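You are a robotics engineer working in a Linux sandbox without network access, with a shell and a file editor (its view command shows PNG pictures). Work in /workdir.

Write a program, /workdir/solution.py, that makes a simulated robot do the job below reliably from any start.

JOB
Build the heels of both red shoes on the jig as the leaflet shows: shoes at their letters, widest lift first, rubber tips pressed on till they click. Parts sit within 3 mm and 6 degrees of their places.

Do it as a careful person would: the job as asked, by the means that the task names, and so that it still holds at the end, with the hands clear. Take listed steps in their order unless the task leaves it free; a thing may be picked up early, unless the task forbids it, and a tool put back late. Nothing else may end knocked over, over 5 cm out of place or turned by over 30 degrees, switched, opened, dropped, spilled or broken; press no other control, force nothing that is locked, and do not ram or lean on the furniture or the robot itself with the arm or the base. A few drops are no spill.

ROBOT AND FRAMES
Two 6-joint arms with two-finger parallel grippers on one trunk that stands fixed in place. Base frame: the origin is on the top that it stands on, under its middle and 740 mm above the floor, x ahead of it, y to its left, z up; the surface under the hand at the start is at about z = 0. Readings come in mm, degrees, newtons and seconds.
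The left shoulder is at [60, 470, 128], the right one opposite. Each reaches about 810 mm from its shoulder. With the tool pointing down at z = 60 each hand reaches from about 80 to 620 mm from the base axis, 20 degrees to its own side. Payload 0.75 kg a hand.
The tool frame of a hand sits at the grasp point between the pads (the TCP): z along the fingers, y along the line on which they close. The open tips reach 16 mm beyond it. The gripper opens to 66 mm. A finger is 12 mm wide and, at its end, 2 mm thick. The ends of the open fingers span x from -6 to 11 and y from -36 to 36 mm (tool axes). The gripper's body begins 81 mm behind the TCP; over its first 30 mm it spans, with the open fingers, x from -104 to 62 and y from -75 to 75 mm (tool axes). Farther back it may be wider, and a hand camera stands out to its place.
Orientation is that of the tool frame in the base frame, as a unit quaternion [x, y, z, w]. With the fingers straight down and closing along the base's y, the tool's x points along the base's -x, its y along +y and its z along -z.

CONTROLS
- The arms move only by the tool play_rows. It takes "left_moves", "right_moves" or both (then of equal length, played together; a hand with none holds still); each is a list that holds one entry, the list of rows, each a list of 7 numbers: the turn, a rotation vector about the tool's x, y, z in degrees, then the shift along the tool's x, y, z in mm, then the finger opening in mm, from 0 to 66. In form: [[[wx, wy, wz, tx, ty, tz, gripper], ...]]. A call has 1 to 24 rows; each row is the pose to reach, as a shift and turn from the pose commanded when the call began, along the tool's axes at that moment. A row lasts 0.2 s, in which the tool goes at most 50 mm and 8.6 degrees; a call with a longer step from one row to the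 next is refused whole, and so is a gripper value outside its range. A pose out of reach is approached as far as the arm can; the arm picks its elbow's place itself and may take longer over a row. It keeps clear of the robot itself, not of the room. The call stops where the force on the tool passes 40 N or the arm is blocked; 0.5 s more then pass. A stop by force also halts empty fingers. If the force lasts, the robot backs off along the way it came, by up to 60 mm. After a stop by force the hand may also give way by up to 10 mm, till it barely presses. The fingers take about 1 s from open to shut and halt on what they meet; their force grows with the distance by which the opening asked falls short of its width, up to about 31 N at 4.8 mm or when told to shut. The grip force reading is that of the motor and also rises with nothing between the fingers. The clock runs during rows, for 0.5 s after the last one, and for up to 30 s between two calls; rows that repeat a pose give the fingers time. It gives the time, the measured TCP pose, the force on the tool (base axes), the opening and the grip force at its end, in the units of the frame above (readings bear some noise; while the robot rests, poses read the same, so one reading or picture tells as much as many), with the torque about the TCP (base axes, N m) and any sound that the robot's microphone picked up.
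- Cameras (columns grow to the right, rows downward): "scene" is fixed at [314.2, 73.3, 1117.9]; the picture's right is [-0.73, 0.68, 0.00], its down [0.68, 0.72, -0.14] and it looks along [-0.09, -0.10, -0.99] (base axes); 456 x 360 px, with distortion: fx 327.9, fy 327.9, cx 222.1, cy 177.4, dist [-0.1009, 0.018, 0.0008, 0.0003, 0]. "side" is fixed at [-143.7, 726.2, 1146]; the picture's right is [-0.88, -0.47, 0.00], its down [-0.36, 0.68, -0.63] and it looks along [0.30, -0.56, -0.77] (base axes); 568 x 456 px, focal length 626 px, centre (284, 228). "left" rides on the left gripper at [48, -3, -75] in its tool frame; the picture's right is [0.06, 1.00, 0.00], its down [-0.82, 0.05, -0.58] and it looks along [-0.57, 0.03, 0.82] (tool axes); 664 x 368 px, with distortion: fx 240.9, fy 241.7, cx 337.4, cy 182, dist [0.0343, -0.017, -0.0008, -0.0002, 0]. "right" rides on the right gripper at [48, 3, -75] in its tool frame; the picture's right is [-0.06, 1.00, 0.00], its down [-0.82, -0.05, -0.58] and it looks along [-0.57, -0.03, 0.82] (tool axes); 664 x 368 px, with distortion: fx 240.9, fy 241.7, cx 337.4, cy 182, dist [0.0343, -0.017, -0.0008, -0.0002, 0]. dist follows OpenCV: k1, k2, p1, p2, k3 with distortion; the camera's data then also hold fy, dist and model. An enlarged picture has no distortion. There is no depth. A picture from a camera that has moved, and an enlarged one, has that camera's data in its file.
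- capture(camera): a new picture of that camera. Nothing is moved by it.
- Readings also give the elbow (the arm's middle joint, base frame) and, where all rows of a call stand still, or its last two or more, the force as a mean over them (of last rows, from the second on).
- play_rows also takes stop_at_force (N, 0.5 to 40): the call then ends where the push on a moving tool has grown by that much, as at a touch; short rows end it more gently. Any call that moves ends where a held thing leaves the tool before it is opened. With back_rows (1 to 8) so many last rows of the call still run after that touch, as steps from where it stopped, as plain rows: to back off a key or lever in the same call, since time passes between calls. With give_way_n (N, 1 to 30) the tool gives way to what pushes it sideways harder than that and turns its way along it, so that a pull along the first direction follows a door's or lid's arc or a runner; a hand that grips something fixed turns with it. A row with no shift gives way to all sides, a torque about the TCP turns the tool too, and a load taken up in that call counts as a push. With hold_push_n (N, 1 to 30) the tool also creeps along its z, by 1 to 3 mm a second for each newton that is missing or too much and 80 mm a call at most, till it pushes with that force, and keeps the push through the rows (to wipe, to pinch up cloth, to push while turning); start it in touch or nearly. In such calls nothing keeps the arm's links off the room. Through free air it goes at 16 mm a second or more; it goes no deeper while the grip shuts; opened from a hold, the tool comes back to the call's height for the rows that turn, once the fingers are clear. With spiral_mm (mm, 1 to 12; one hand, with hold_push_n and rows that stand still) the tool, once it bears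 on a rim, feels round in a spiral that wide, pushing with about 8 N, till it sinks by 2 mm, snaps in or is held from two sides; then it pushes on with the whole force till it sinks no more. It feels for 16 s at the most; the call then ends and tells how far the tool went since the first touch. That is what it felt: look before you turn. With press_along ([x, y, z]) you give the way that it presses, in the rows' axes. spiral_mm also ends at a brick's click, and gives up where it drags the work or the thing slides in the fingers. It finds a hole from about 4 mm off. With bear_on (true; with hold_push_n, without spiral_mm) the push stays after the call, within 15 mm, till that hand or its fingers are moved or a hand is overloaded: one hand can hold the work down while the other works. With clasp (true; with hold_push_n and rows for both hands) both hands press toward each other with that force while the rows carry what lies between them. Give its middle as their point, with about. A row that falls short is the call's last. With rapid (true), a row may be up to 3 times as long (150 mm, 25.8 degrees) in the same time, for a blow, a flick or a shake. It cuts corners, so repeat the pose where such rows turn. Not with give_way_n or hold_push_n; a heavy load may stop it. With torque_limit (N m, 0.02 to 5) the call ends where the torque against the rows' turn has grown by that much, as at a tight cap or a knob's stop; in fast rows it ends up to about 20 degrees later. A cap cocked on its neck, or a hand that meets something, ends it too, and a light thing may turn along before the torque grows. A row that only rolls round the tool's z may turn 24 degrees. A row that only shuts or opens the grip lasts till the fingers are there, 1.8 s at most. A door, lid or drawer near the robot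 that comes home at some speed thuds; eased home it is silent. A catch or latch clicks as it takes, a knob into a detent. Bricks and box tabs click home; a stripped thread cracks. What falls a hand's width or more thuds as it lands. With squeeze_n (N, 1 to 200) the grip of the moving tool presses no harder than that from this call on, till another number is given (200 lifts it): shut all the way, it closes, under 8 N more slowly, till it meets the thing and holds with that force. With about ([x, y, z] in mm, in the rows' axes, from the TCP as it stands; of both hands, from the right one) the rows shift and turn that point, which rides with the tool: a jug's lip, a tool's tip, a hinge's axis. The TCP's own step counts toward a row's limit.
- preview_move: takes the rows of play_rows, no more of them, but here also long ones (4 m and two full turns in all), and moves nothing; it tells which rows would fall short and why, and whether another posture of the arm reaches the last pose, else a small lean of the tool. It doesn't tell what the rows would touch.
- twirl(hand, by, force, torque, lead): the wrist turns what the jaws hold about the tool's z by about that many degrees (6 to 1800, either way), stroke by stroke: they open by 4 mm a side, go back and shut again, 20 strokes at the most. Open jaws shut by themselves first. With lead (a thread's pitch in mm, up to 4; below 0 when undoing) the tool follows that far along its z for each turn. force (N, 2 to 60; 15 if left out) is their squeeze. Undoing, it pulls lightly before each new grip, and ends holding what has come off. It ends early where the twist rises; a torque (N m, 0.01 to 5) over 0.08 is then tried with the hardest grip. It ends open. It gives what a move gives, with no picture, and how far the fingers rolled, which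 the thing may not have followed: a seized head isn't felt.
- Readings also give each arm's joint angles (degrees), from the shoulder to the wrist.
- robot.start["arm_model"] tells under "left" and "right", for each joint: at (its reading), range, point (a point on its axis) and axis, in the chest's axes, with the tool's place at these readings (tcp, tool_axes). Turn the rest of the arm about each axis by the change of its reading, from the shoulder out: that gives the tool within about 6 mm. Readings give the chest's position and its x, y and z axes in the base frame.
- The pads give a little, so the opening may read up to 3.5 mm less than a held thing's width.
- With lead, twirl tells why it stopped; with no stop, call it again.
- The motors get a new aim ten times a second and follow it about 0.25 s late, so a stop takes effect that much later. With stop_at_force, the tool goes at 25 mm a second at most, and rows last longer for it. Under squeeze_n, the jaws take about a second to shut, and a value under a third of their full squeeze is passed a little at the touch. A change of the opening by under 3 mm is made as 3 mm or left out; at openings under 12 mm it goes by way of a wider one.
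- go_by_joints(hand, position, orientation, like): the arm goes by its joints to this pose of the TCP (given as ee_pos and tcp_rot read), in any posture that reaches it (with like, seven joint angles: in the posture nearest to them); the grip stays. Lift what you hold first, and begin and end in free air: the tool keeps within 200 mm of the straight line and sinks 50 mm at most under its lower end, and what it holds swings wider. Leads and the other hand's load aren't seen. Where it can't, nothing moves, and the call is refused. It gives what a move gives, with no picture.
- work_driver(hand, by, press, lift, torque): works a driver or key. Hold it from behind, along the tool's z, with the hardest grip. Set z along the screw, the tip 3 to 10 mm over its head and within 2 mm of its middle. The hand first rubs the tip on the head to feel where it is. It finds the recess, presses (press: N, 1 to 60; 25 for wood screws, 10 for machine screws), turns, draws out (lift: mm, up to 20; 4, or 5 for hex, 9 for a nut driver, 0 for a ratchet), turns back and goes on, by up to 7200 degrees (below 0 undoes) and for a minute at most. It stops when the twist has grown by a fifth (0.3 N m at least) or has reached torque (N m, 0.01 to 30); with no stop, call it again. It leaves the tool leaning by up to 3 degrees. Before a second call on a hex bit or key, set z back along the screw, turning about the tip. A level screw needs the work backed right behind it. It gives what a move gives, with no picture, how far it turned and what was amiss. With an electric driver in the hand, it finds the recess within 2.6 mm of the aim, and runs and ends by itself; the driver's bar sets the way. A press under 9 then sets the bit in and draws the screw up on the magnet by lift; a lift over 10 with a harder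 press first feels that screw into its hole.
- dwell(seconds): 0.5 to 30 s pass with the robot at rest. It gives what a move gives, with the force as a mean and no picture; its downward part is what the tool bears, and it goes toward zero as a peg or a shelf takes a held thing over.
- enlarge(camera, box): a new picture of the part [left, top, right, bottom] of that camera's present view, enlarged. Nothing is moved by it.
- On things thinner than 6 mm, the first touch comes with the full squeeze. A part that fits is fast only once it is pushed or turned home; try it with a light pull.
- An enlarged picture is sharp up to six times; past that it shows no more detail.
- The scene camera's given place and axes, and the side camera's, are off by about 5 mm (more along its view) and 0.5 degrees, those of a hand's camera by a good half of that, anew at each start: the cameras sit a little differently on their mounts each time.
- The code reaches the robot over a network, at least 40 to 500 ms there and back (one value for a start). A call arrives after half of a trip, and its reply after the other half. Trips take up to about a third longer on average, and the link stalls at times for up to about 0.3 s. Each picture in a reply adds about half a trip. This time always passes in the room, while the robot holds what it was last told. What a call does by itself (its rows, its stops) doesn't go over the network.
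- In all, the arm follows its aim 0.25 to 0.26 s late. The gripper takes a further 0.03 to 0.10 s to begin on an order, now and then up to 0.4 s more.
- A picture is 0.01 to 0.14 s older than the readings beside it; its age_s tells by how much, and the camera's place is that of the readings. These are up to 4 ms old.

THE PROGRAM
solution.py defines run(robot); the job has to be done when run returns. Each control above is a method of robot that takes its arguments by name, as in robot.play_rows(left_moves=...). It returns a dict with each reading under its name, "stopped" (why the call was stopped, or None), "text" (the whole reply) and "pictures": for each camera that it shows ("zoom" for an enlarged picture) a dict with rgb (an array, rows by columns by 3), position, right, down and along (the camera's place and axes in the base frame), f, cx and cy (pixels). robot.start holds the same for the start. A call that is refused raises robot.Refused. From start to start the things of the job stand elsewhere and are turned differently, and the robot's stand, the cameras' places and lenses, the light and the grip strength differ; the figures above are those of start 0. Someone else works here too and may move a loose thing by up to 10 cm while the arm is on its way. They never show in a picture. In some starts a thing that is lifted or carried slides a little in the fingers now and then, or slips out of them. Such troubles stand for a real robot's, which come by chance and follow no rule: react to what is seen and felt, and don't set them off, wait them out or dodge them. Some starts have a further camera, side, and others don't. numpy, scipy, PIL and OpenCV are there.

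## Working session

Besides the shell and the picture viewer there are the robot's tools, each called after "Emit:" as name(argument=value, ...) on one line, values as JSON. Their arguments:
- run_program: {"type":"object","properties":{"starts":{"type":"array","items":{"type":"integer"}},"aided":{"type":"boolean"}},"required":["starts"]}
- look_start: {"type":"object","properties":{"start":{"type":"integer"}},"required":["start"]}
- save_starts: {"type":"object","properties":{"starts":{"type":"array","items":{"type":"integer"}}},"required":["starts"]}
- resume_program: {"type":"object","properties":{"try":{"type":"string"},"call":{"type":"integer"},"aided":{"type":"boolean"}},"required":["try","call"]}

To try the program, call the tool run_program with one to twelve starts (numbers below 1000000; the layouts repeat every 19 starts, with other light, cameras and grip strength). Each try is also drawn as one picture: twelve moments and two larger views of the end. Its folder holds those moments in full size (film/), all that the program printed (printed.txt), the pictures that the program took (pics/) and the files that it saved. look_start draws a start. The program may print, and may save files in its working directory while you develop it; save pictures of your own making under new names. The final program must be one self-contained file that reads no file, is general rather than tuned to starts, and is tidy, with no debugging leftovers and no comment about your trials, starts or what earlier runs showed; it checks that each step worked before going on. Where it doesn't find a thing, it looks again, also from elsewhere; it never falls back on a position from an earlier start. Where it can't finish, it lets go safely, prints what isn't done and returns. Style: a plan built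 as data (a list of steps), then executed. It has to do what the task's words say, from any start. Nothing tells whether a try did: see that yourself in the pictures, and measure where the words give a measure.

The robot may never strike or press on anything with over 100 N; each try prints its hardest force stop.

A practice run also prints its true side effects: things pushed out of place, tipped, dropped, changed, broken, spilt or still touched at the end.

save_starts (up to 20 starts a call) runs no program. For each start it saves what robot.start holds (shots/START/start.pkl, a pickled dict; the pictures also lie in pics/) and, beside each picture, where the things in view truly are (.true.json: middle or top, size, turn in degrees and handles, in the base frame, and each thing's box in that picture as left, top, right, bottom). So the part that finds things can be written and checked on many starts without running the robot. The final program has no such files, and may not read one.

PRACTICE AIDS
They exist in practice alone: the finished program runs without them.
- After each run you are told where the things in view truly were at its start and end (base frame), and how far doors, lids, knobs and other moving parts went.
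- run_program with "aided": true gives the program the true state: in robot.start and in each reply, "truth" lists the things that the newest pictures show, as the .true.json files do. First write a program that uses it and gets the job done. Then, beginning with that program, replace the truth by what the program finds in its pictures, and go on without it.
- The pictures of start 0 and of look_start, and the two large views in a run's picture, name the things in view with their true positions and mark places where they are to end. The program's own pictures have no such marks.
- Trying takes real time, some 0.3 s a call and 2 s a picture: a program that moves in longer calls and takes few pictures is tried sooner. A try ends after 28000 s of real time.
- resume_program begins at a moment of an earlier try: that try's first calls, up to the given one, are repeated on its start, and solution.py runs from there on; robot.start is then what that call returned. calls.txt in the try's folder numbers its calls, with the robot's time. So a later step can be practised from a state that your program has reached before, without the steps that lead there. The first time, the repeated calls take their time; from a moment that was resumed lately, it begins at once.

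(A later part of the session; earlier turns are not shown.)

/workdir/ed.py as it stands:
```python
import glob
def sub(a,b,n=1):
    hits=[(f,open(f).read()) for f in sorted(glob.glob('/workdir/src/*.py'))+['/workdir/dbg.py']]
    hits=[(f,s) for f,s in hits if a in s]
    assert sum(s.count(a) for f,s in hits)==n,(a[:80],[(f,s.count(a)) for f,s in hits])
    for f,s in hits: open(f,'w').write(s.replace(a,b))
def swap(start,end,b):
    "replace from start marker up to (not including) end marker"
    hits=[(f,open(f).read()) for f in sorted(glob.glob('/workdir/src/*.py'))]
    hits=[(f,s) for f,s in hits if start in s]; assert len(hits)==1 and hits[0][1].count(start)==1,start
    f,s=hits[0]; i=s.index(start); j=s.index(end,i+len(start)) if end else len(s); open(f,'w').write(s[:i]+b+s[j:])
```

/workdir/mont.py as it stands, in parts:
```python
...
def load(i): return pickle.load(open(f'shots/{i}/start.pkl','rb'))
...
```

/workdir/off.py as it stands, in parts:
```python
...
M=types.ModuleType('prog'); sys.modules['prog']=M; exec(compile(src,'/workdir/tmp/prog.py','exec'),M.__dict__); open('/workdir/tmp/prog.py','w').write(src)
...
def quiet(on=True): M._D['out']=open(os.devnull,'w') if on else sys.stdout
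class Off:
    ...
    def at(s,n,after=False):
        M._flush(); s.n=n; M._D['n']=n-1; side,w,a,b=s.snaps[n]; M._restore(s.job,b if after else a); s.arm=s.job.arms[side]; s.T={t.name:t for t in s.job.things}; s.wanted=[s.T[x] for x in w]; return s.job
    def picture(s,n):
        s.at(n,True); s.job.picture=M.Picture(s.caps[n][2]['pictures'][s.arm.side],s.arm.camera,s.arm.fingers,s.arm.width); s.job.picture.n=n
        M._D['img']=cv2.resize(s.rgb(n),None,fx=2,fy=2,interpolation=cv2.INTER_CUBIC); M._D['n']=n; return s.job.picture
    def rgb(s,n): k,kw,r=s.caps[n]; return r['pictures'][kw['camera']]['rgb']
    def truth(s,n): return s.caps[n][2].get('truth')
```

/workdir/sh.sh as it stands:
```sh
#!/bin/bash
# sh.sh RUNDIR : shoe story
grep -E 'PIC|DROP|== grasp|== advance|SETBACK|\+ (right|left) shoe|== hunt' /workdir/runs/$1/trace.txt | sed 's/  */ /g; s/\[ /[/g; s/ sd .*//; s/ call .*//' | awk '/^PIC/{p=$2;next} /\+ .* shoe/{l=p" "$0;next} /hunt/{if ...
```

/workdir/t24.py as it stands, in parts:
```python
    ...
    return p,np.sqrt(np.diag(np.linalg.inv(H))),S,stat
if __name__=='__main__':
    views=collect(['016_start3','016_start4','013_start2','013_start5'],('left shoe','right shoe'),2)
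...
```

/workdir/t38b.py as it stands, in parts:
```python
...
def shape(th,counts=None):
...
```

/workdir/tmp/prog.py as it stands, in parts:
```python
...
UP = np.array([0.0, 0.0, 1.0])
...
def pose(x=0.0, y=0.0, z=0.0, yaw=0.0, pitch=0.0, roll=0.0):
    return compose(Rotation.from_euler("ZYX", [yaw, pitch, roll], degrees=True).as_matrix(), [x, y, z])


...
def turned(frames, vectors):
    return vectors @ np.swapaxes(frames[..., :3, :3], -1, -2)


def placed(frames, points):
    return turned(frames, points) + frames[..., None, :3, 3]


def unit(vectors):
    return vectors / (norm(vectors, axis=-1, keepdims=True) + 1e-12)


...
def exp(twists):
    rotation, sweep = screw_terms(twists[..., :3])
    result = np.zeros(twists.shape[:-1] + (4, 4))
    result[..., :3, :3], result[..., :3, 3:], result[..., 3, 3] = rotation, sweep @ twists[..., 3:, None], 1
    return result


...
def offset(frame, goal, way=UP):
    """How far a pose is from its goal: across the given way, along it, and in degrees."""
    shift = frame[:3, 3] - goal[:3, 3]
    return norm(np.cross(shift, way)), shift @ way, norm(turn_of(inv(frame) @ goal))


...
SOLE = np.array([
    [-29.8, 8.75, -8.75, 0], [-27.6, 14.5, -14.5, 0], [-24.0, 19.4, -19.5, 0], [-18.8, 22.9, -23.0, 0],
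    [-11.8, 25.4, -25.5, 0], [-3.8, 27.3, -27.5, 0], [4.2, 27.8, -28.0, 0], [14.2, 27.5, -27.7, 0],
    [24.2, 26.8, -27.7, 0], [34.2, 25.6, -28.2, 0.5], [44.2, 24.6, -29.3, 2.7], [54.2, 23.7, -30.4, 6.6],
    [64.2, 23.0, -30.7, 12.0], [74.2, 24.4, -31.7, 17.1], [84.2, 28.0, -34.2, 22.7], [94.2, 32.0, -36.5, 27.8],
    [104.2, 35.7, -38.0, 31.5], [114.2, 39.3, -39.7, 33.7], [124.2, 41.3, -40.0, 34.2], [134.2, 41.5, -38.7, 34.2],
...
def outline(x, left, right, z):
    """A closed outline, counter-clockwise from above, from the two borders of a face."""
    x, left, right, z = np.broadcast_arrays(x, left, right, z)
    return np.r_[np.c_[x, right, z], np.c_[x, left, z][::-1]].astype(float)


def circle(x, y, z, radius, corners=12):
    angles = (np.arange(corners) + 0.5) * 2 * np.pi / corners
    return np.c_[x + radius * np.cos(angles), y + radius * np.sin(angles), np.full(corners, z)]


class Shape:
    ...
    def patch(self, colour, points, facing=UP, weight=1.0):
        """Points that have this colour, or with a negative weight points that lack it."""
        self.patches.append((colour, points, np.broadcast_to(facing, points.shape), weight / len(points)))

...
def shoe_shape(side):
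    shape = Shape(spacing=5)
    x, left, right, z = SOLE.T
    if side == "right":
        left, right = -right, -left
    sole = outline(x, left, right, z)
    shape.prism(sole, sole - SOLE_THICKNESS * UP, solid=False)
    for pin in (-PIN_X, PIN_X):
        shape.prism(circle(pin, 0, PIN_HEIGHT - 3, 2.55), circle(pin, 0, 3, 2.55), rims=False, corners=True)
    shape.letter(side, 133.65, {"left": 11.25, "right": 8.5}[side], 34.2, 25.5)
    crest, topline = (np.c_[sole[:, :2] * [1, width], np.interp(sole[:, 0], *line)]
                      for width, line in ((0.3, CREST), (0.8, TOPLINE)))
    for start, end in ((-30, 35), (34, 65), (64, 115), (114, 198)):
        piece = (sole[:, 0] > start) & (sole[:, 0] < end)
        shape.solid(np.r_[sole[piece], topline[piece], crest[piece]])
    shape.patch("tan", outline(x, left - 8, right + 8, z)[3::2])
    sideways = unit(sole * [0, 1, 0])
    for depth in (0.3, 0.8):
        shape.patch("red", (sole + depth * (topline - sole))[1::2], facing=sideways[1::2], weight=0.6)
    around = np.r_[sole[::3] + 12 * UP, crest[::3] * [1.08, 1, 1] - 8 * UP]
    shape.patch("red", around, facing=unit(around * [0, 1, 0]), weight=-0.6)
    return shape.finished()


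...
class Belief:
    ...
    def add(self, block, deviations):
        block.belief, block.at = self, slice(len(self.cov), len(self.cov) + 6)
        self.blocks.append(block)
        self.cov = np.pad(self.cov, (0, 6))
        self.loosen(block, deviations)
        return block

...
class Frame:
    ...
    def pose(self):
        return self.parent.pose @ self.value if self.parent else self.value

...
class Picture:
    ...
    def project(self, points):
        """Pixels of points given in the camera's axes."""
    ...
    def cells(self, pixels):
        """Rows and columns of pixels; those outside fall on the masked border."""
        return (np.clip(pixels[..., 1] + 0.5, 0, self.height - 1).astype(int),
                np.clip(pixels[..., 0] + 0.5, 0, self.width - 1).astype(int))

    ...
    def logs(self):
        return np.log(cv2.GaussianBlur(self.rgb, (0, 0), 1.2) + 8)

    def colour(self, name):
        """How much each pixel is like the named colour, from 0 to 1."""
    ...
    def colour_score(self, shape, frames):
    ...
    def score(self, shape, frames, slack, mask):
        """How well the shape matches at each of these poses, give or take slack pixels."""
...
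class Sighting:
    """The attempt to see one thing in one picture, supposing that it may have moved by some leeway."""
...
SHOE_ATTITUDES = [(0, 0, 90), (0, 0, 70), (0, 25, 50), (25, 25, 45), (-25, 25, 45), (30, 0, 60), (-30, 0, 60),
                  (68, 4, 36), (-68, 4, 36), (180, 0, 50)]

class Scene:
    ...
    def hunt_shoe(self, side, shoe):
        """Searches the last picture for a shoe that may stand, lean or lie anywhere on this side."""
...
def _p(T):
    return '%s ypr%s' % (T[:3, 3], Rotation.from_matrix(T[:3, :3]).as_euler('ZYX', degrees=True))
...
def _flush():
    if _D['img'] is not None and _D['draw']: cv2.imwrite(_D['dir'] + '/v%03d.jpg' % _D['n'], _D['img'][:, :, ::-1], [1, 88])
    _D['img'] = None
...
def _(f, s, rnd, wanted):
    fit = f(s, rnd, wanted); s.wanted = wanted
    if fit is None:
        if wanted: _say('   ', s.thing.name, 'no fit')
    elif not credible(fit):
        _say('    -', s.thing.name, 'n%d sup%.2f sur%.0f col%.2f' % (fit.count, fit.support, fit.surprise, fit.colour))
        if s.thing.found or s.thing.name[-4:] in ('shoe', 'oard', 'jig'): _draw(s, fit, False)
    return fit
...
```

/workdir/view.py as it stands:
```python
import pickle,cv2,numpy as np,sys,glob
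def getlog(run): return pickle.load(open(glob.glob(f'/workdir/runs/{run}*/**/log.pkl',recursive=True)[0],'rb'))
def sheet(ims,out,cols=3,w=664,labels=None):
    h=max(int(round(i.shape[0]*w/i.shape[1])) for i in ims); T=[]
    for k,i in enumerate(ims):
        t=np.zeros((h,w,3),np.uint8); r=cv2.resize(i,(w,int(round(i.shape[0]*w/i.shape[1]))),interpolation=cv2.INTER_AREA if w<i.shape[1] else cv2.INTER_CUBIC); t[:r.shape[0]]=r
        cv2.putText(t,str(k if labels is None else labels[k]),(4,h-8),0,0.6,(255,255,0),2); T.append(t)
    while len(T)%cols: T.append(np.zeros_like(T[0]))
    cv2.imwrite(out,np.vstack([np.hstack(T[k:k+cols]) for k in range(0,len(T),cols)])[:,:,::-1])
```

```bash
cd /workdir && ./sh.sh 027_start1 60; cat t30.py; cat t31.py; cat z.py; cat v.py
```

```text
DROP right shoe from [174.7 -90.4 99.4] ypr[-45.1 8. -38. ] 3
SETBACK test
(11 no) 12  + right shoe n77 sup0.69 sur5 col0.20 in room [419. -94.3 96.8] ypr[-3.6 19.5 -4.6] HUNT True
(14 no) (15 no) (16 no) (17 no) (18 no) (19 no) (20 no) (21 no) (22 no) (23 no) SETBACK the right shoe was not found
(24 no) (25 no) (26 no) (27 no) (28 no) (29 no) (30 no) (31 no) (32 no) (33 no) (34 no) (35 no) SETBACK the right shoe w
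(36 no) (37 no) (38 no) (39 no) (40 no) (41 no) (42 no) (43 no) (44 no) (45 no) (46 no) (47 no) SETBACK the right shoe w
(48 no) (49 no) (50 no) (51 no) (52 no) (53 no) (54 no) (55 no) (56 no) (57 no) (58 no) (59 no) SETBACK the right shoe w
(60 no) (61 no) (62 no) (63 no) (64 no) (65 no) (66 no) (67 no) (68 no) (69 no) (70 no) (71 no) SETBACK the right shoe w
(72 no) (73 no) (74 no) (75 no) (76 no) (77 no) (78 no) (79 no) (80 no) (81 no) (82 no) (83 no) SETBACK the right shoe w
(84 no) (85 no) (86 no) (87 no) (88 no) (89 no) (90 no) (91 no) (92 no) (93 no) (94 no) (95 no) SETBACK the right shoe w
(96 no) (97 no) (98 no) (99 no) (100 no) (101 no) (102 no) (103 no) (104 no) (105 no) (106 no) (107 no) SETBACK the righ
(108 no) (109 no) (110 no) (111 no) (112 no) (113 no) (114 no) (115 no) (116 no) (117 no) (118 no) (119 no) SETBACK the 
"hunts on the recorded survey pictures"
from off import *
import time
quiet(); np.set_printoptions(precision=1,suppress=True,linewidth=200)
for d in sorted(sum((glob.glob(f'/workdir/runs/{r}*') for r in sys.argv[1:]),[])):
    O=Off(d[14:]); line=[]; t0=time.time()
    for side in ('left','right'):
        n=[n for n,(s,w,a,b) in O.snaps.items() if w==[side+' board'] and n<12][-1]
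        O.picture(n); j=O.job; T=O.truth(n) or []
        for k in M.PARTS: j.parts[side,k].found=False
        for k in M.PARTS:
            p=j.parts[side,k]; sup=[]
            acc=M.Sighting.accept
            M.Sighting.accept=lambda s,f:(sup.append(f.support),acc(s,f)); ok=j.hunt_part(side,p); M.Sighting.accept=acc
            c=p.pose[:3,3]+[0,0,4]; e=min([np.linalg.norm(c-t['centre']) for t in T if k.split()[0] in t['name']] or [0])
            line.append('%.2f'%sup[0]+'(%.0f!)'%e*int(e>16) if ok else 'MISS-'+k[:5])
    print(d[14:],*line,'%.0fs'%(time.time()-t0),flush=True)
from off import *
np.set_printoptions(precision=2,suppress=True,linewidth=200)
for run,n,side,k in (('018_start14',3,'left','cream lift'),('018_start14',7,'right','grey lift'),('018_start14',7,'right','rubber tip'),('018_start12',3,'left','rubber tip'),('017_start4',3,'left','grey lift')):
    O=Off(run); O.picture(n); j=O.job; p=j.parts[side,k]; p.found=False; print(run,k)
    att=M.Sighting.attempt
    def g(s,*a):
        quiet(); f=att(s,*a); quiet(False)
        if f: print('   seed',s.thing.value[:3,3],'yaw %.0f'%M.heading(s.thing.value),'sup %.2f n%d col %.2f'%(f.support,f.count,f.colour))
        return f
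    M.Sighting.attempt=g; j.hunt_part(side,p); M.Sighting.attempt=att
    print('  true',[t['centre'] for t in O.truth(n) if k.split()[0] in t['name']])
import sys,glob,cv2,pickle,numpy as np
from view import sheet
# z.py RUN cols w  n:x0,y0,x1,y1 ...   raw crops
R=pickle.load(open(glob.glob(f'/workdir/runs/{sys.argv[1]}*/rec.pkl')[0],'rb'))
P=[r['pictures'][kw['camera']]['rgb'] for k,kw,r in R['log'] if k=='capture']
ims=[];L=[]
for a in sys.argv[4:]:
    n,_,b=a.partition(':'); im=P[int(n)]
    if b: x0,y0,x1,y1=map(int,b.split(',')); im=im[y0:y1,x0:x1]
    ims.append(np.uint8(255*(im/255.)**0.7)); L.append(n)
sheet(ims,'/workdir/tmp/a.png',int(sys.argv[2]),int(sys.argv[3]),L)
import sys,glob,cv2
from view import sheet
# v.py RUN cols width n n n...
d=sys.argv[1] if '/' in sys.argv[1] else glob.glob(f'/workdir/runs/{sys.argv[1]}*')[0]
f=lambda n:glob.glob(d+'/**/v%03d.jpg'%n,recursive=True)[0]
N=[int(a) for a in sys.argv[4:]]
sheet([cv2.imread(f(n))[:,:,::-1] for n in N],'/workdir/tmp/a.png',int(sys.argv[2]),int(sys.argv[3]),N)
```

```bash
cd /workdir && python v.py 027_start1 3 560 11 12 14 15 16 17 18 19 20 21 22 23; grep -E '^PIC (1[1-9]|2[0-3]) ' runs/027_start1/trace.txt | cut -c1-110
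```

```text
PIC 11 right call 40 tool [ 127.8 -143.3  222.9] ypr[-0.4 -0.1 -1.1] cpu 39
PIC 12 right call 42 tool [113.3 -78.4 223. ] ypr[ 0.1 -0.2 -1. ] cpu 45
PIC 13 right call 44 tool [ 400.8 -137.6  191.7] ypr[27.8  0.8  0.2] cpu 49
PIC 14 right call 46 tool [ 182.9 -215.8  226.9] ypr[ 0.4  0.  -0.6] cpu 51
PIC 15 right call 48 tool [204.2 -64.  224. ] ypr[ 0.1 -0.  -1. ] cpu 56
PIC 16 right call 50 tool [ 201.  -199.3  225.9] ypr[-0.   0.  -0.5] cpu 61
PIC 17 right call 52 tool [ 201.2 -349.8  228.3] ypr[ 0.3 -0.   0.4] cpu 66
PIC 18 right call 54 tool [331.9 -64.3 225.6] ypr[ 0.   0.6 -0.5] cpu 70
PIC 19 right call 56 tool [ 332.5 -198.   221.1] ypr[-0.2  1.2 -0.7] cpu 75
PIC 20 right call 58 tool [ 331.5 -349.8  226.7] ypr[-0.   0.9  0.2] cpu 78
PIC 21 right call 60 tool [336.3 -59.7 232.2] ypr[ 0.1 23.7  3.3] cpu 82
PIC 22 right call 62 tool [ 331.1 -198.3  220.2] ypr[-0.4 26.6 -0.5] cpu 87
PIC 23 right call 64 tool [ 331.2 -350.5  225.2] ypr[ 0.4 26.   0.7] cpu 92
```

View /workdir/tmp/a.png

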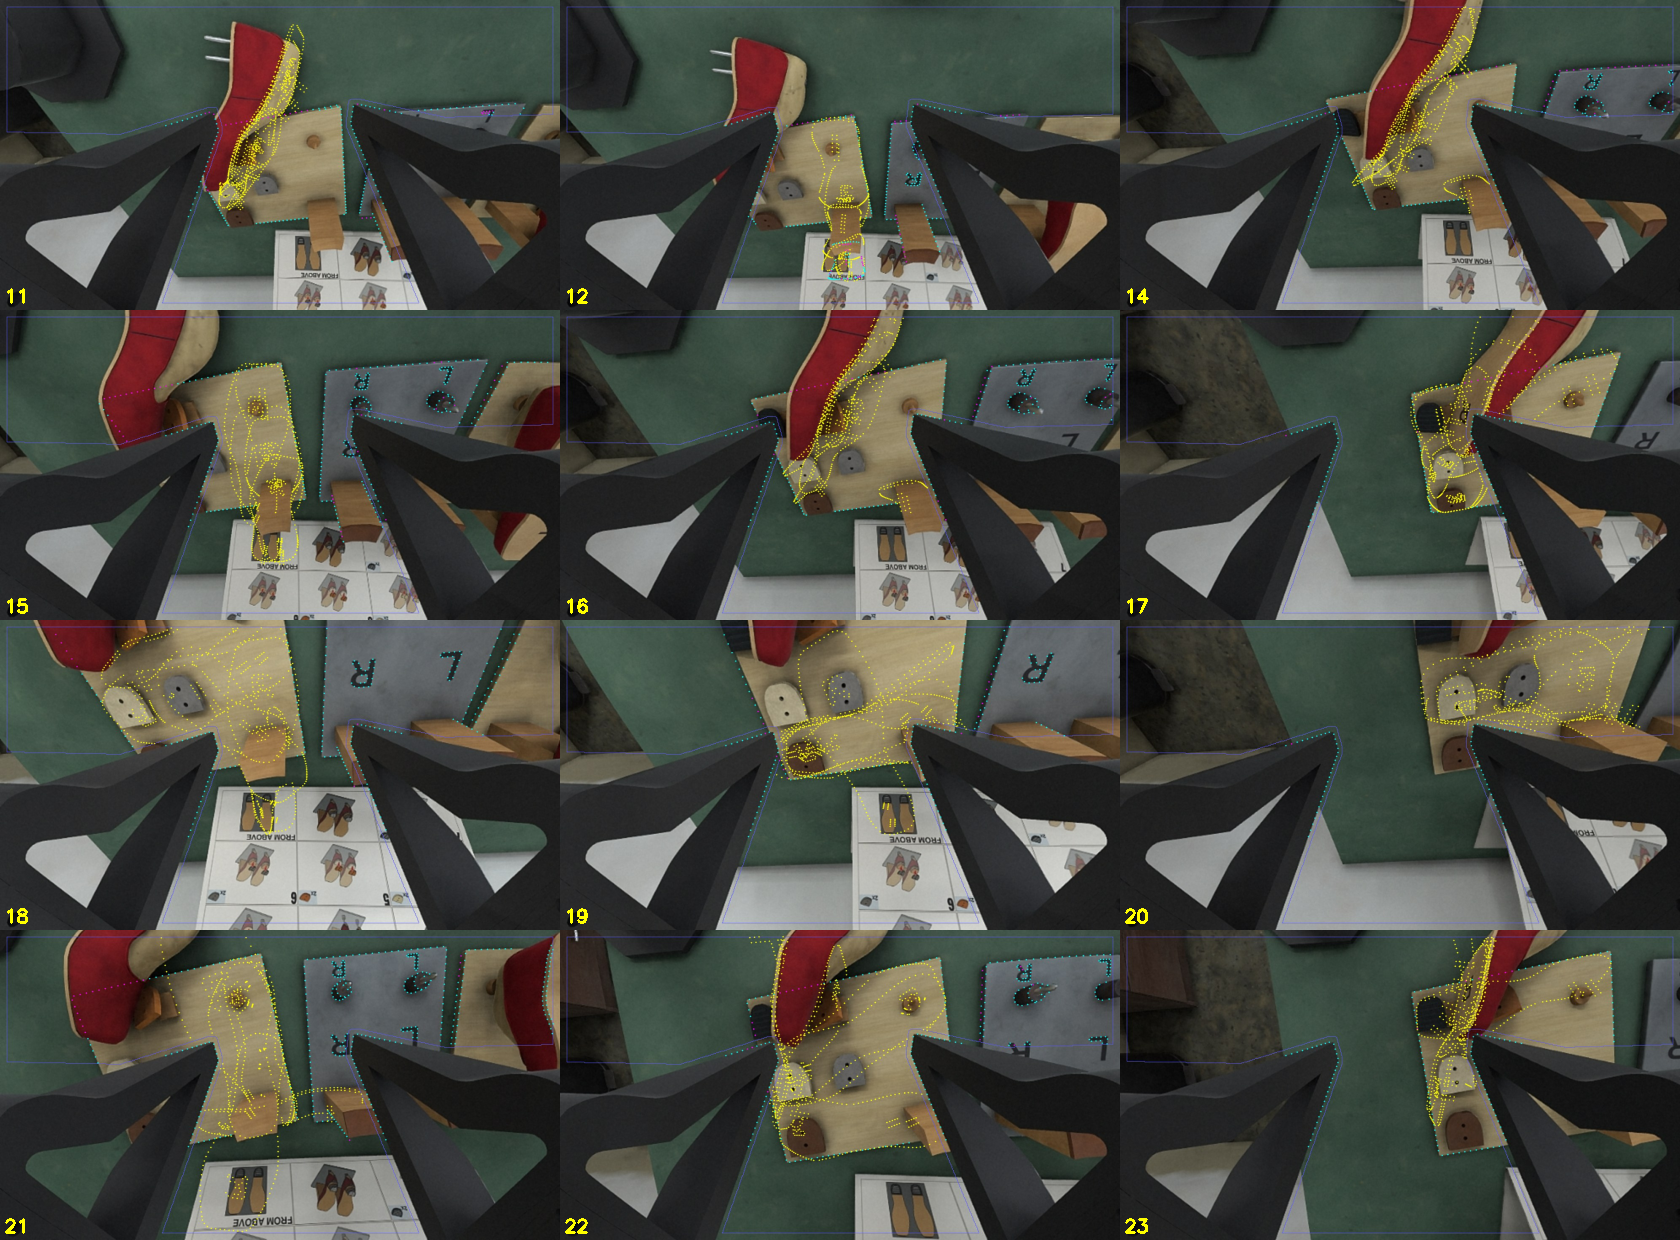

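```bash
cd /workdir && cat > t53.py <<'E'
"shoe hunts on recorded pictures, against the truth"
from off import *
import time
quiet(); np.set_printoptions(precision=1,suppress=True,linewidth=200)
def cases(run):
    O=Off(run); tr=open(O.dir+'/trace.txt').read().split('\n'); out=[]; n=None
    for l in tr:
        if l.startswith('PIC'): n=int(l.split()[1]); side=l.split()[2]
        if l.startswith(' == hunt') and n>7: out.append((n,side))
    return O,sorted(set(out))
def test(run,ns=None,verbose=False):
    O,C=cases(run)
    for n,side in C:
        if ns and n not in ns: continue
        O.picture(n); j=O.job; s=j.shoes[side]
        if O.snaps[n][3]['blocks'][O.snaps[n][3]['names'].index(s.name)][2]: continue
        s.found=False; fits=[]
        att=M.Sighting.attempt
        def g(x,*a):
            f=att(x,*a)
            if f: fits.append((f,x.thing.value.copy()))
            return f
        M.Sighting.attempt=g; t0=time.time(); ok=j.hunt_shoe(side,s); M.Sighting.attempt=att
        T=[t for t in O.truth(n) or [] if side+' red' in t['name']]
        print(run,n,ok,M._p(s.pose@M.SHOE_MIDDLE) if ok else '','| true',[(np.round(t['centre']),t['yaw'],t['tilt']) for t in T],'%.0fs'%(time.time()-t0),flush=True)
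        if verbose:
            for f,seed in fits: print('     seed',M._p(seed@M.SHOE_MIDDLE),'n%d sup%.2f sur%.0f col%.2f'%(f.count,f.support,f.surprise,f.colour))
        M._flush()
if __name__=='__main__':
    M.SHOE_ATTITUDES+= [(86,4,42),(-86,4,42)]
    test('027_start1',[11,12,14,16,17],True)
E
python t53.py
```

```text
027_start1 11 False  | true [(array([ 198., -216.,   37.]), -13.0, 84)] 5s
     seed [ 208.  -220.3   36. ] ypr[-45.   4. -68.] n112 sup0.31 sur5 col0.68
     seed [ 232.  -220.3   36. ] ypr[165.   4.  68.] n158 sup0.34 sur8 col0.55
     seed [ 196.  -196.3   36. ] ypr[-30.   4. -68.] n144 sup0.30 sur0 col0.59
     seed [ 196.  -208.3   36. ] ypr[165.   4.  68.] n169 sup0.44 sur35 col0.55
     seed [ 208.  -232.3   42. ] ypr[165.   4.  86.] n126 sup0.43 sur2 col0.46
     seed [ 268.  -244.3   36. ] ypr[165.   4.  68.] n123 sup0.40 sur15 col0.59
027_start1 12 False  | true [(array([ 198., -216.,   37.]), -13.0, 84)] 3s
     seed [ 472.  -124.5   60. ] ypr[180.   0.  30.] n92 sup0.45 sur4 col0.35
     seed [484.  -88.5  50. ] ypr[ 0. 25.  0.] n75 sup0.59 sur4 col0.16
     seed [436.  -88.5  50. ] ypr[180.  25.   0.] n98 sup0.29 sur7 col0.36
     seed [ 400.  -100.5   50. ] ypr[ 0. 25.  0.] n72 sup0.43 sur2 col0.47
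     seed [244.  -88.5  50. ] ypr[ 0. 25.  0.] n143 sup0.33 sur1 col0.52
     seed [484.  -76.5  42. ] ypr[-15.   4.  86.] n58 sup0.59 sur0 col0.35
027_start1 14 True [ 192.  -210.4   36.9] ypr[-12.1  -8.5  84.2] | true [(array([ 198., -216.,   37.]), -13.0, 84)] 4s
     seed [ 208.  -220.3   36. ] ypr[-45.   4. -68.] n171 sup0.33 sur15 col0.58
     seed [ 196.  -208.3   42. ] ypr[-15.   4.  86.] n75 sup0.97 sur4 col0.43
     seed [ 208.  -220.3   36. ] ypr[165.   4.  68.] n126 sup0.51 sur8 col0.52
     seed [ 232.  -232.3   36. ] ypr[-45.   4. -68.] n152 sup0.33 sur4 col0.51
     seed [ 400.  -100.3   45. ] ypr[30. 25. 25.] n60 sup0.35 sur2 col0.27
     seed [ 256.  -232.3   36. ] ypr[165.   4.  68.] n176 sup0.30 sur17 col0.53
027_start1 16 False  | true [(array([ 198., -216.,   37.]), -13.0, 84)] 4s
     seed [ 232.  -232.3   36. ] ypr[-45.   4. -68.] n137 sup0.32 sur3 col0.46
     seed [ 196.  -208.3   36. ] ypr[165.   4.  68.] n105 sup0.45 sur8 col0.47
     seed [ 208.  -232.3   42. ] ypr[165.   4.  86.] n65 sup0.32 sur9 col0.38
     seed [ 184.  -208.3   42. ] ypr[-15.   4.  86.] n69 sup0.68 sur7 col0.32
     seed [ 388.  -100.3   45. ] ypr[30. 25. 25.] n58 sup0.36 sur4 col0.30
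     seed [ 304.  -268.3   36. ] ypr[165.   4.  68.] n153 sup0.31 sur7 col0.36
027_start1 17 True [ 191.3 -211.8   39.4] ypr[-11.9  -9.3  84.2] | true [(array([ 198., -216.,   37.]), -13.0, 84)] 3s
     seed [ 196.  -220.4   42. ] ypr[ 0.  4. 86.] n101 sup0.92 sur7 col0.40
     seed [ 304.  -256.4   42. ] ypr[ 0.  4. 86.] n108 sup0.31 sur6 col0.40
     seed [ 232.  -232.4   42. ] ypr[ 0.  4. 86.] n84 sup0.43 sur16 col0.39
     seed [ 220.  -232.4   36. ] ypr[150.   4. -68.] n88 sup0.52 sur6 col0.38
     seed [ 340.  -244.4   42. ] ypr[165.   4. -86.] n114 sup0.41 sur8 col0.26
     seed [ 292.  -304.4   50. ] ypr[15. 25.  0.] n131 sup0.28 sur2 col0.33
```

```bash
cd /workdir && cat > t54.py <<'E'
"regression of shoe hunts: pictures in which a lost shoe is in view, judged by the pose confirmed later"
from off import *
import time
quiet(); np.set_printoptions(precision=1,suppress=True,linewidth=200)
CASES='/workdir/tmp/shoe_cases.pkl'
if sys.argv[1]=='make':
    out=[]
    for d in sorted(sum((glob.glob(f'/workdir/runs/{r}*') for r in ('019','020','021','022','023','024','025','026','027')),[])):
        run=d[14:]
        try: O=Off(run)
        except Exception as e: print(run,e); continue
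        tr=open(O.dir+'/trace.txt').read().split('\n'); hunts=set(); n=None; picks={}
        for l in tr:
            if l.startswith('PIC'): n=int(l.split()[1]); side=l.split()[2]
            if l.startswith(' == hunt') and n>7: hunts.add(n)
        for n in sorted(hunts):
            if n not in O.snaps: continue
            j=O.at(n,True); side=O.arm.side; s=j.shoes[side]
            if s.found: continue
            # the pose when next held or next found for good
            ref=None
            for m in range(n+1,n+30):
                if m not in O.snaps: break
                j=O.at(m,True)
                if O.arm.side==side and s.found and O.arm.load is None and O.snaps[m][1]==[s.name]:
                    O.at(m+1,True) if m+1 in O.snaps else None
                    if s.found and O.arm.load is None: ref=s.pose.copy(); break
            if run=='027_start1': 
                ref=M.pose(192,-211,38,-12,-9,84)@np.linalg.inv(M.SHOE_MIDDLE)
                if n>23: continue
            if run=='027_start3' and n>20: continue
            if ref is not None: out.append((run,n,side,ref))
        print(run,[c[1] for c in out if c[0]==run],flush=True)
    pickle.dump(out,open(CASES,'wb'))
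else:
    C=pickle.load(open(CASES,'rb')); part=int(sys.argv[1]); runs=sorted({c[0] for c in C})[part::2]; tot=dict(Y=0,n=0,F=0); t0=time.time()
    for run in runs:
        O=Off(run); line=[]
        for r,n,side,ref in C:
            if r!=run: continue
            O.picture(n); j=O.job; s=j.shoes[side]; s.found=False; ok=j.hunt_shoe(side,s)
            e=M.offset(s.pose@M.SHOE_MIDDLE,ref@M.SHOE_MIDDLE); k='n' if not ok else 'Y' if np.hypot(*e[:2])<20 and e[2]<15 else 'F'; tot[k]+=1
            line.append('%d%s'%(n,k))
        print(run,*line,end=' | ',flush=True)
    print('\n',tot,'%.0fs'%(time.time()-t0))
E
python t54.py make 2>&1 | grep -v '\[\]'
```

```text
019_start17 [8, 9, 15]
019_start2 [8, 9, 13]
019_start5 [8]
020_start5 [Errno 2] No such file or directory: '/workdir/runs/020_start5/rec.pkl'
021_start21 [8, 13]
021_start24 [8]
023_start59 [8, 9, 13, 28]
023_start62 [8, 10, 11, 12, 13]
023_start74 [8, 9, 14]
023_start78 [8]
023_start81 [8]
026_start0 [12, 31]
026_start1 [12, 14, 22, 24, 28, 32, 33, 34, 38, 44, 48, 50]
026_start10 [11, 28]
026_start13 [24]
026_start6 [15, 32]
026_start8 [13, 31, 38]
027_start0 [12, 18, 36, 41, 47]
027_start1 [11, 12, 14, 15, 16, 17, 18, 19, 20, 21, 22, 23]
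027_start3 [11, 13, 15, 17, 19]
027_start7 [11, 17]
```

```bash
cd /workdir && cat > both.sh <<'E'
#!/bin/bash
export OMP_NUM_THREADS=1 OPENBLAS_NUM_THREADS=1
python $1 0 > tmp/o0.txt 2>&1 & python $1 1 > tmp/o1.txt 2>&1; wait; cat tmp/o0.txt tmp/o1.txt
E
chmod +x both.sh; ./both.sh t54.py; python - <<'E'
import pickle,numpy as np
from off import *
np.set_printoptions(precision=0,suppress=True)
last=None
for r,n,s,ref in pickle.load(open('tmp/shoe_cases.pkl','rb')):
    p=M._p(ref@M.SHOE_MIDDLE)
    if p!=last: print(r,n,s,p)
    last=p
E
```

```text
019_start17 8n 9Y 15Y | 019_start5 8Y | 021_start24 8Y | 023_start62 8n 10n 11n 12n 13Y | 023_start78 8Y | 026_start0 12Y 31Y | 026_start10 11Y 28Y | 026_start6 15Y 32Y | 027_start0 12Y 18Y 36Y 41Y 47Y | 027_start3 11Y 13Y 15Y 17Y 19Y | 
 {'Y': 22, 'n': 5, 'F': 0} 100s
019_start2 8n 9Y 13Y | 021_start21 8Y 13Y | 023_start59 8n 9Y 13Y 28Y | 023_start74 8n 9Y 14Y | 023_start81 8Y | 026_start1 12Y 14Y 22Y 24Y 28Y 32Y 33n 34Y 38Y 44Y 48Y 50Y | 026_start13 24Y | 026_start8 13Y 31Y 38Y | 027_start1 11n 12F 14n 15n 16n 17n 18n 19n 20n 21n 22n 23n | 027_start7 11Y 17Y | 
 {'Y': 27, 'n': 15, 'F': 1} 162s
019_start17 8 right [ 276. -157.   38.] ypr[-158.    9.   65.]
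019_start17 15 right [ 108. -219.   29.] ypr[117.   2.  68.]
019_start2 8 right [316. -62.  38.] ypr[-146.    2.   68.]
019_start2 13 right [ 101. -216.   30.] ypr[119.   2.  68.]
019_start5 8 right [296. -96.  49.] ypr[10. 26. 24.]
021_start21 8 right [313. -64.  34.] ypr[-146.    1.   68.]
021_start21 13 right [ 100. -219.   30.] ypr[119.   2.  68.]
021_start24 8 right [301. -97.  49.] ypr[10. 26. 24.]
023_start59 8 right [315. -62.  38.] ypr[-146.    2.   68.]
023_start59 13 right [  98. -218.   30.] ypr[120.   2.  68.]
023_start59 28 right [ 354. -102.   93.] ypr[-2.  6. -2.]
023_start62 8 right [301. -92.  48.] ypr[10. 26. 24.]
023_start74 8 right [ 272. -158.   37.] ypr[-158.    8.   65.]
023_start74 14 right [ 106. -215.   31.] ypr[117.   2.  68.]
023_start78 8 right [320. -68.  38.] ypr[-146.    3.   67.]
023_start81 8 right [303. -89.  49.] ypr[10. 26. 24.]
026_start0 12 right [ 311. -213.   76.] ypr[-8. -2.  0.]
026_start0 31 left [253. 127.  50.] ypr[-0. 30. -0.]
026_start1 12 right [256. -35.  34.] ypr[-29.   7. -62.]
026_start1 22 right [ 102. -215.   30.] ypr[-61.  -1. -78.]
026_start1 28 right [ 100. -215.   32.] ypr[-61.  -1. -79.]
026_start1 32 right [ 103. -213.   31.] ypr[-62.  -1. -77.]
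026_start1 38 right [ 101. -214.   31.] ypr[-62.  -1. -78.]
026_start1 44 right [ 102. -213.   30.] ypr[-61.  -1. -78.]
026_start1 48 right [ 101. -213.   31.] ypr[-61.  -1. -78.]
026_start10 11 right [ 335. -208.   81.] ypr[ 3. -0. -0.]
026_start10 28 left [324.  27. 113.] ypr[0. 8. 1.]
026_start13 24 left [316.  74.  98.] ypr[-0. -0.  0.]
026_start6 15 right [317.  12.  98.] ypr[-3. -0. -2.]
026_start6 32 left [335. 241.  82.] ypr[-0.  0.  0.]
026_start8 13 right [288. -91.  46.] ypr[-1. 28. -2.]
026_start8 31 left [286. 172.  38.] ypr[-22.  10. -57.]
026_start8 38 left [ 96. 215.  31.] ypr[-121.    3.  -68.]
027_start0 12 right [ 246. -173.   41.] ypr[115.  20. -54.]
027_start0 18 right [ 339. -243.   78.] ypr[ 3. -5. -6.]
027_start0 36 left [307.  93.  33.] ypr[-149.    2.   77.]
027_start0 41 left [308.  92.  35.] ypr[-147.    3.   76.]
027_start0 47 left [333. 182.  78.] ypr[-7. -4.  5.]
027_start1 11 right [ 192. -211.   38.] ypr[-12.  -9.  84.]
027_start3 11 right [ 304. -207.   43.] ypr[ 52.  16. -56.]
027_start7 11 right [ 204. -157.   41.] ypr[141.  15. -63.]
027_start7 17 right [ 329. -130.   78.] ypr[  6.  -4. -11.]
```

```bash
cd /workdir && cat > t55.py <<'E'
from off import *
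from view import sheet
quiet(); np.set_printoptions(precision=2,suppress=True,linewidth=200)
C=pickle.load(open('tmp/shoe_cases.pkl','rb')); ims=[]
for run,n in (('027_start1',11),('027_start1',12),('027_start3',11),('019_start2',9),('026_start1',12),('023_start62',8),('026_start8',31),('027_start0',36),('023_start74',8)):
    r,n,side,ref=[c for c in C if c[0]==run and c[1]==n][0]
    O=Off(run); P=O.picture(n); sh=O.job.shoes[side].shape
    x,left,right,z=M.SOLE.T
    if side=='right': left,right=-right,-left
    sole=M.outline(x,left,right,z)
    crest,topline=(np.c_[sole[:,:2]*[1,w],np.interp(sole[:,0],*l)] for w,l in ((0.3,M.CREST),(0.8,M.TOPLINE)))
    k=(sole[:,0]>-15)&(sole[:,0]<90); pts=(topline+0.5*(crest-topline))[k]; fac=M.unit(pts*[0,1,0])
    F=np.linalg.inv(P.camera.pose)@ref; seen=M.placed(F,pts); sh_=(M.turned(F,fac)*seen).sum(-1)<0; px=P.project(seen)[sh_]; cells=P.cells(px)
    L=P.logs[cells]; print(run,n,np.median(np.c_[L[:,0]-L[:,1],L[:,1]-L[:,2],np.exp(L.max(1))],0),'tan',P.colour('tan')[cells].mean().round(2),'wood',P.colour('wood')[cells].mean().round(2),'score',P.colour_score(sh,F).round(2))
    im=cv2.resize(O.rgb(n),None,fx=2,fy=2)
    for u in px: cv2.circle(im,tuple(np.int32(u*2)),3,(0,0,255),-1)
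    for nm,p,f,w in sh.patches:
        s=M.placed(F,p); v=(M.turned(F,f)*s).sum(-1)<0
        for u in P.project(s)[v]: cv2.circle(im,tuple(np.int32(u*2)),3,(0,255,0) if w>0 else (0,255,255),-1)
    ims.append(im)
sheet(ims,'tmp/a.png',3,560,list(range(len(ims))))
E
python t55.py
```

```text
027_start1 11 [  0.09   0.29 164.94] tan 0.96 wood 0.97 score 0.32
027_start1 12 [  0.08   0.29 154.63] tan 0.79 wood 0.79 score 0.18
027_start3 11 [  0.52   0.14 105.53] tan 0.19 wood 0.08 score 0.57
019_start2 9 [  0.16   0.34 178.03] tan 0.99 wood 0.87 score 0.75
026_start1 12 [  0.13   0.33 118.77] tan 0.85 wood 0.69 score 0.5
023_start62 8 [  0.96   0.07 117.61] tan 0.01 wood 0.0 score 0.25
026_start8 31 [  0.14   0.3  212.83] tan 1.0 wood 0.98 score 0.79
027_start0 36 [  0.18   0.31 126.45] tan 0.9 wood 0.71 score 0.9
023_start74 8 [  0.18   0.39 160.88] tan 0.95 wood 0.6 score 0.39
```

View /workdir/tmp/a.png

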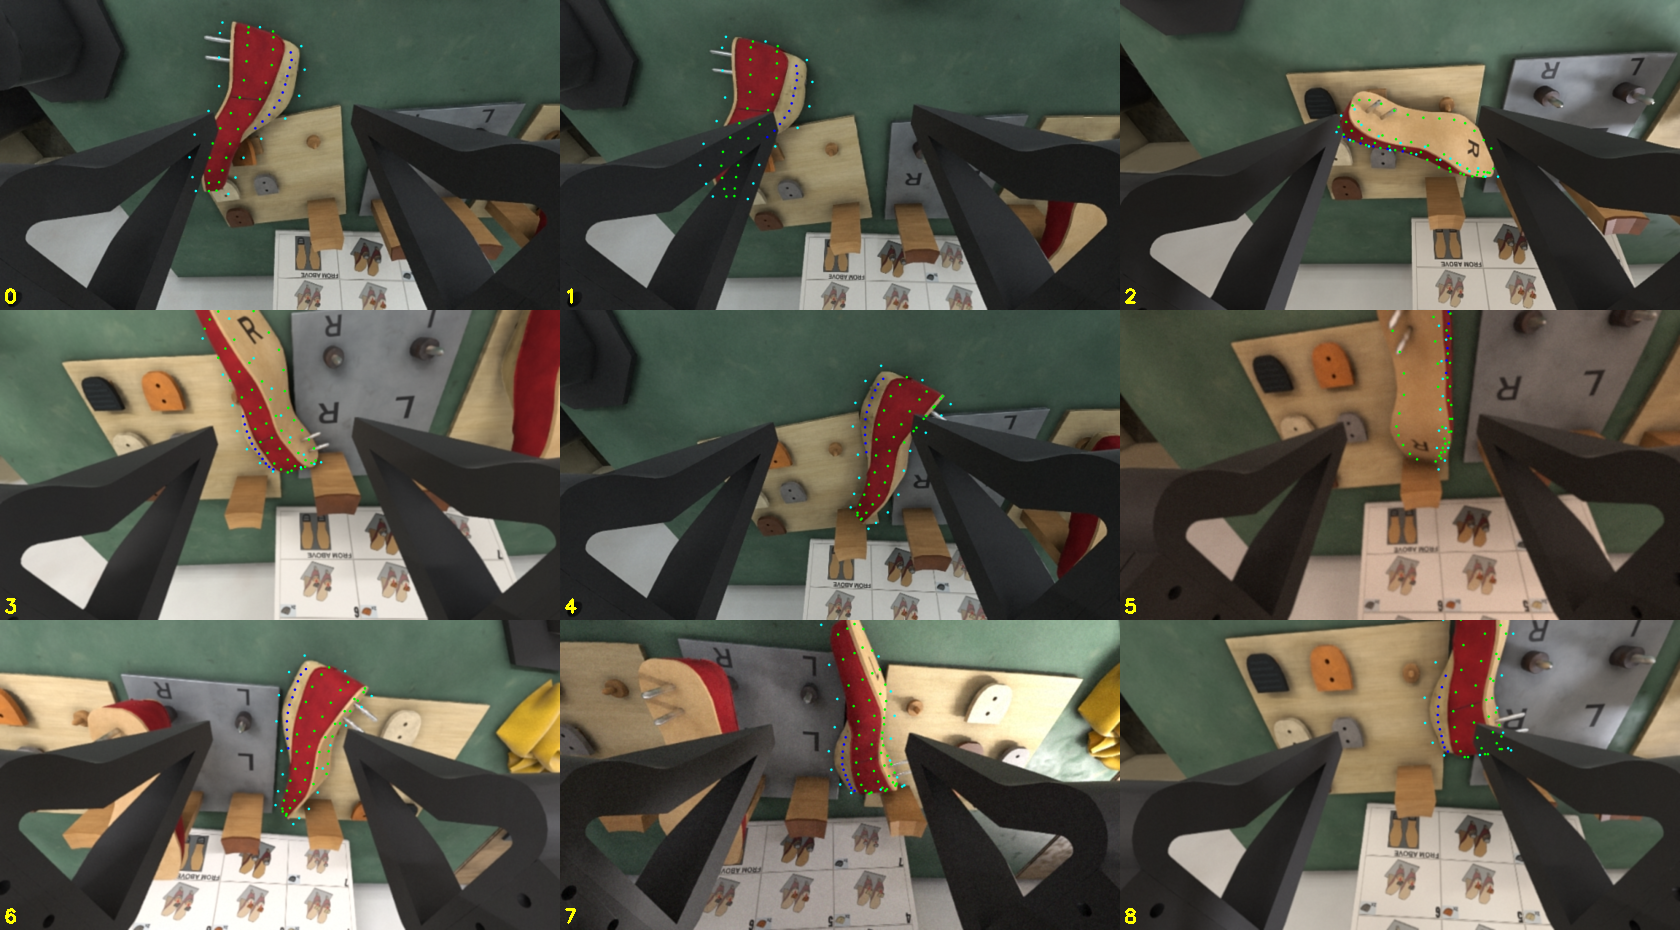

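```bash
cd /workdir && cp -r src tmp/src_028 && python - <<'E'
from ed import *
sub('''    around = np.r_[sole[::3]''','''    last = (topline + crest)[abs(sole[:, 0] - 38) < 52] / 2
    shape.patch("tan", last, facing=unit(last * [0, 1, 0]) - 1.5 * UP, weight=1.4)
    around = np.r_[sole[::3]''')
sub('''(68, 4, 36), (-68, 4, 36), (180, 0, 50)]''','''(64, 8, 36), (-64, 8, 36), (82, -2, 36), (-82, -2, 36), (180, 0, 50)]''')
E
./both.sh t54.py
```

```text
019_start17 8n 9n 15Y | 019_start5 8n | 021_start24 8n | 023_start62 8n 10n 11n 12n 13Y | 023_start78 8n | 026_start0 12n 31n | 026_start10 11Y 28Y | 026_start6 15Y 32Y | 027_start0 12Y 18Y 36Y 41Y 47n | 027_start3 11Y 13n 15n 17n 19Y | 
 {'Y': 12, 'n': 15, 'F': 0} 152s
019_start2 8n 9Y 13Y | 021_start21 8n 13Y | 023_start59 8n 9Y 13Y 28Y | 023_start74 8n 9n 14Y | 023_start81 8n | 026_start1 12n 14Y 22n 24n 28n 32n 33Y 34Y 38n 44n 48n 50Y | 026_start13 24Y | 026_start8 13Y 31Y 38Y | 027_start1 11n 12n 14Y 15n 16n 17Y 18n 19n 20n 21n 22n 23Y | 027_start7 11Y 17Y | 
 {'Y': 20, 'n': 23, 'F': 0} 222s
```

```bash
cd /workdir && cat > t56.py <<'E'
"rank of the true pose among the seeds, for variants of the colour weights"
from off import *
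import time
from numpy.linalg import inv,norm
quiet(); np.set_printoptions(precision=1,suppress=True,linewidth=200)
C=pickle.load(open('tmp/shoe_cases.pkl','rb')); part=int(sys.argv[1])
C=[c for c in C if not (c[0]=='027_start1' and c[1] in (18,19,20,21,22)) and not (c[0]=='026_start1' and c[1]>34)]
runs=sorted({c[0] for c in C})[part::2]; out=[]
for run in runs:
    O=Off(run)
    for r,n,side,ref in C:
        if r!=run: continue
        P=O.picture(n); j=O.job; s=j.shoes[side]; s.found=False; frames=[]
        leather=cv2.blur(np.maximum(P.colour("red"),0.6*P.colour("tan"))*P.free,(15,15))
        for roll,pitch,height in M.SHOE_ATTITUDES:
            spots=j.spots(side,12,height,j.shoes.values(),40)
            likely=leather[P.cells(P.project((inv(P.camera.pose)@spots)[:,:3,3]))]
            spots=spots[np.argsort(-likely)[:min(300,np.count_nonzero(likely>0.15))]]
            frames+=[spots@M.pose(0,0,0,yaw,pitch,roll)@inv(M.SHOE_MIDDLE) for yaw in range(0,360,15)]
        F=np.concatenate(frames); S=inv(P.camera.pose)@F; cols=[]
        for p in s.shape.patches:
            sh=types.SimpleNamespace(patches=[p]); cols.append(np.concatenate([P.colour_score(sh,x) for x in np.array_split(S,1+len(S)//3000)]))
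        cols=np.array(cols).T; keep=np.unique(np.concatenate([np.argsort(-cols@w)[:3000] for w in ([1,1,1,0,1],[1,2,2,0.5,2],[.3,2,2,.3,2])]))
        pp=s.shape.patches; s.shape.patches=[]; e=np.concatenate([P.score(s.shape,x,6,P.free) for x in np.array_split(S[keep],4)]); s.shape.patches=pp
        out.append((run,n,ref,F[keep].astype(np.float32),cols[keep],e))
pickle.dump(out,open('tmp/rank%d.pkl'%part,'wb'))
E
time ./both.sh t56.py
cat > t57.py <<'E'
from off import *
from numpy.linalg import inv,norm
D=pickle.load(open('tmp/rank0.pkl','rb'))+pickle.load(open('tmp/rank1.pkl','rb'))
def rank(d,w,ew):
    run,n,ref,F,cols,e=d; c=cols@w; k=np.argsort(-c)[:3000]; F=F[k][np.argsort(-(ew*e[k]+0.6*c[k]))]
    for i in range(20):
        s=F[0]; o=M.offset(s.astype(float)@M.SHOE_MIDDLE,ref@M.SHOE_MIDDLE)
        if np.hypot(o[0],o[1]/2)<20 and o[2]<24: return i
        F=F[(norm(((F-s)@M.SHOE_MIDDLE)[:,:3,3],axis=1)>24)|((F[:,:3,:3]*s[:3,:3]).sum(axis=(1,2))<2.3)]
    return 20
for w in ([1,1,1,0,1],[1,1,1,1,1],[1,1,1,.4,1],[1,2,2,0,2],[1,2,2,.5,2],[.5,2,2,.3,2],[.5,1,1,0,1],[.5,1,1,.3,1],[1,2,2,0,1],[1,1,1,0,2],[1,2,2,0,4],[1,3,3,.5,3]):
  for ew in (1,2.5):
    R=np.array([rank(d,np.array(w),ew) for d in D]); print(w,ew,len(R),[(R<k).sum() for k in (1,3,6,10,20)])
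E
python t57.py
```

```text
[1, 1, 1, 0, 1] 1 61 [np.int64(39), np.int64(45), np.int64(48), np.int64(48), np.int64(52)]
[1, 1, 1, 0, 1] 2.5 61 [np.int64(33), np.int64(44), np.int64(48), np.int64(51), np.int64(52)]
[1, 1, 1, 1, 1] 1 61 [np.int64(24), np.int64(36), np.int64(42), np.int64(50), np.int64(51)]
[1, 1, 1, 1, 1] 2.5 61 [np.int64(33), np.int64(43), np.int64(48), np.int64(49), np.int64(54)]
[1, 1, 1, 0.4, 1] 1 61 [np.int64(38), np.int64(45), np.int64(49), np.int64(51), np.int64(53)]
[1, 1, 1, 0.4, 1] 2.5 61 [np.int64(37), np.int64(45), np.int64(48), np.int64(50), np.int64(54)]
[1, 2, 2, 0, 2] 1 61 [np.int64(40), np.int64(48), np.int64(50), np.int64(53), np.int64(54)]
[1, 2, 2, 0, 2] 2.5 61 [np.int64(35), np.int64(46), np.int64(51), np.int64(52), np.int64(54)]
[1, 2, 2, 0.5, 2] 1 61 [np.int64(38), np.int64(49), np.int64(53), np.int64(54), np.int64(55)]
[1, 2, 2, 0.5, 2] 2.5 61 [np.int64(36), np.int64(48), np.int64(51), np.int64(54), np.int64(54)]
[0.5, 2, 2, 0.3, 2] 1 61 [np.int64(40), np.int64(52), np.int64(52), np.int64(54), np.int64(56)]
[0.5, 2, 2, 0.3, 2] 2.5 61 [np.int64(35), np.int64(45), np.int64(49), np.int64(54), np.int64(54)]
[0.5, 1, 1, 0, 1] 1 61 [np.int64(37), np.int64(45), np.int64(51), np.int64(52), np.int64(54)]
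[0.5, 1, 1, 0, 1] 2.5 61 [np.int64(33), np.int64(41), np.int64(49), np.int64(50), np.int64(54)]
[0.5, 1, 1, 0.3, 1] 1 61 [np.int64(40), np.int64(50), np.int64(52), np.int64(54), np.int64(54)]
[0.5, 1, 1, 0.3, 1] 2.5 61 [np.int64(35), np.int64(42), np.int64(49), np.int64(51), np.int64(54)]
[1, 2, 2, 0, 1] 1 61 [np.int64(39), np.int64(46), np.int64(51), np.int64(53), np.int64(54)]
[1, 2, 2, 0, 1] 2.5 61 [np.int64(36), np.int64(49), np.int64(51), np.int64(52), np.int64(54)]
[1, 1, 1, 0, 2] 1 61 [np.int64(37), np.int64(45), np.int64(48), np.int64(49), np.int64(52)]
[1, 1, 1, 0, 2] 2.5 61 [np.int64(35), np.int64(44), np.int64(47), np.int64(51), np.int64(52)]
[1, 2, 2, 0, 4] 1 61 [np.int64(39), np.int64(46), np.int64(51), np.int64(53), np.int64(55)]
[1, 2, 2, 0, 4] 2.5 61 [np.int64(37), np.int64(47), np.int64(53), np.int64(53), np.int64(54)]
[1, 3, 3, 0.5, 3] 1 61 [np.int64(41), np.int64(51), np.int64(52), np.int64(54), np.int64(55)]
[1, 3, 3, 0.5, 3] 2.5 61 [np.int64(37), np.int64(50), np.int64(52), np.int64(54), np.int64(54)]
real	1m24.261s
user	2m19.326s
sys	0m14.410s
```

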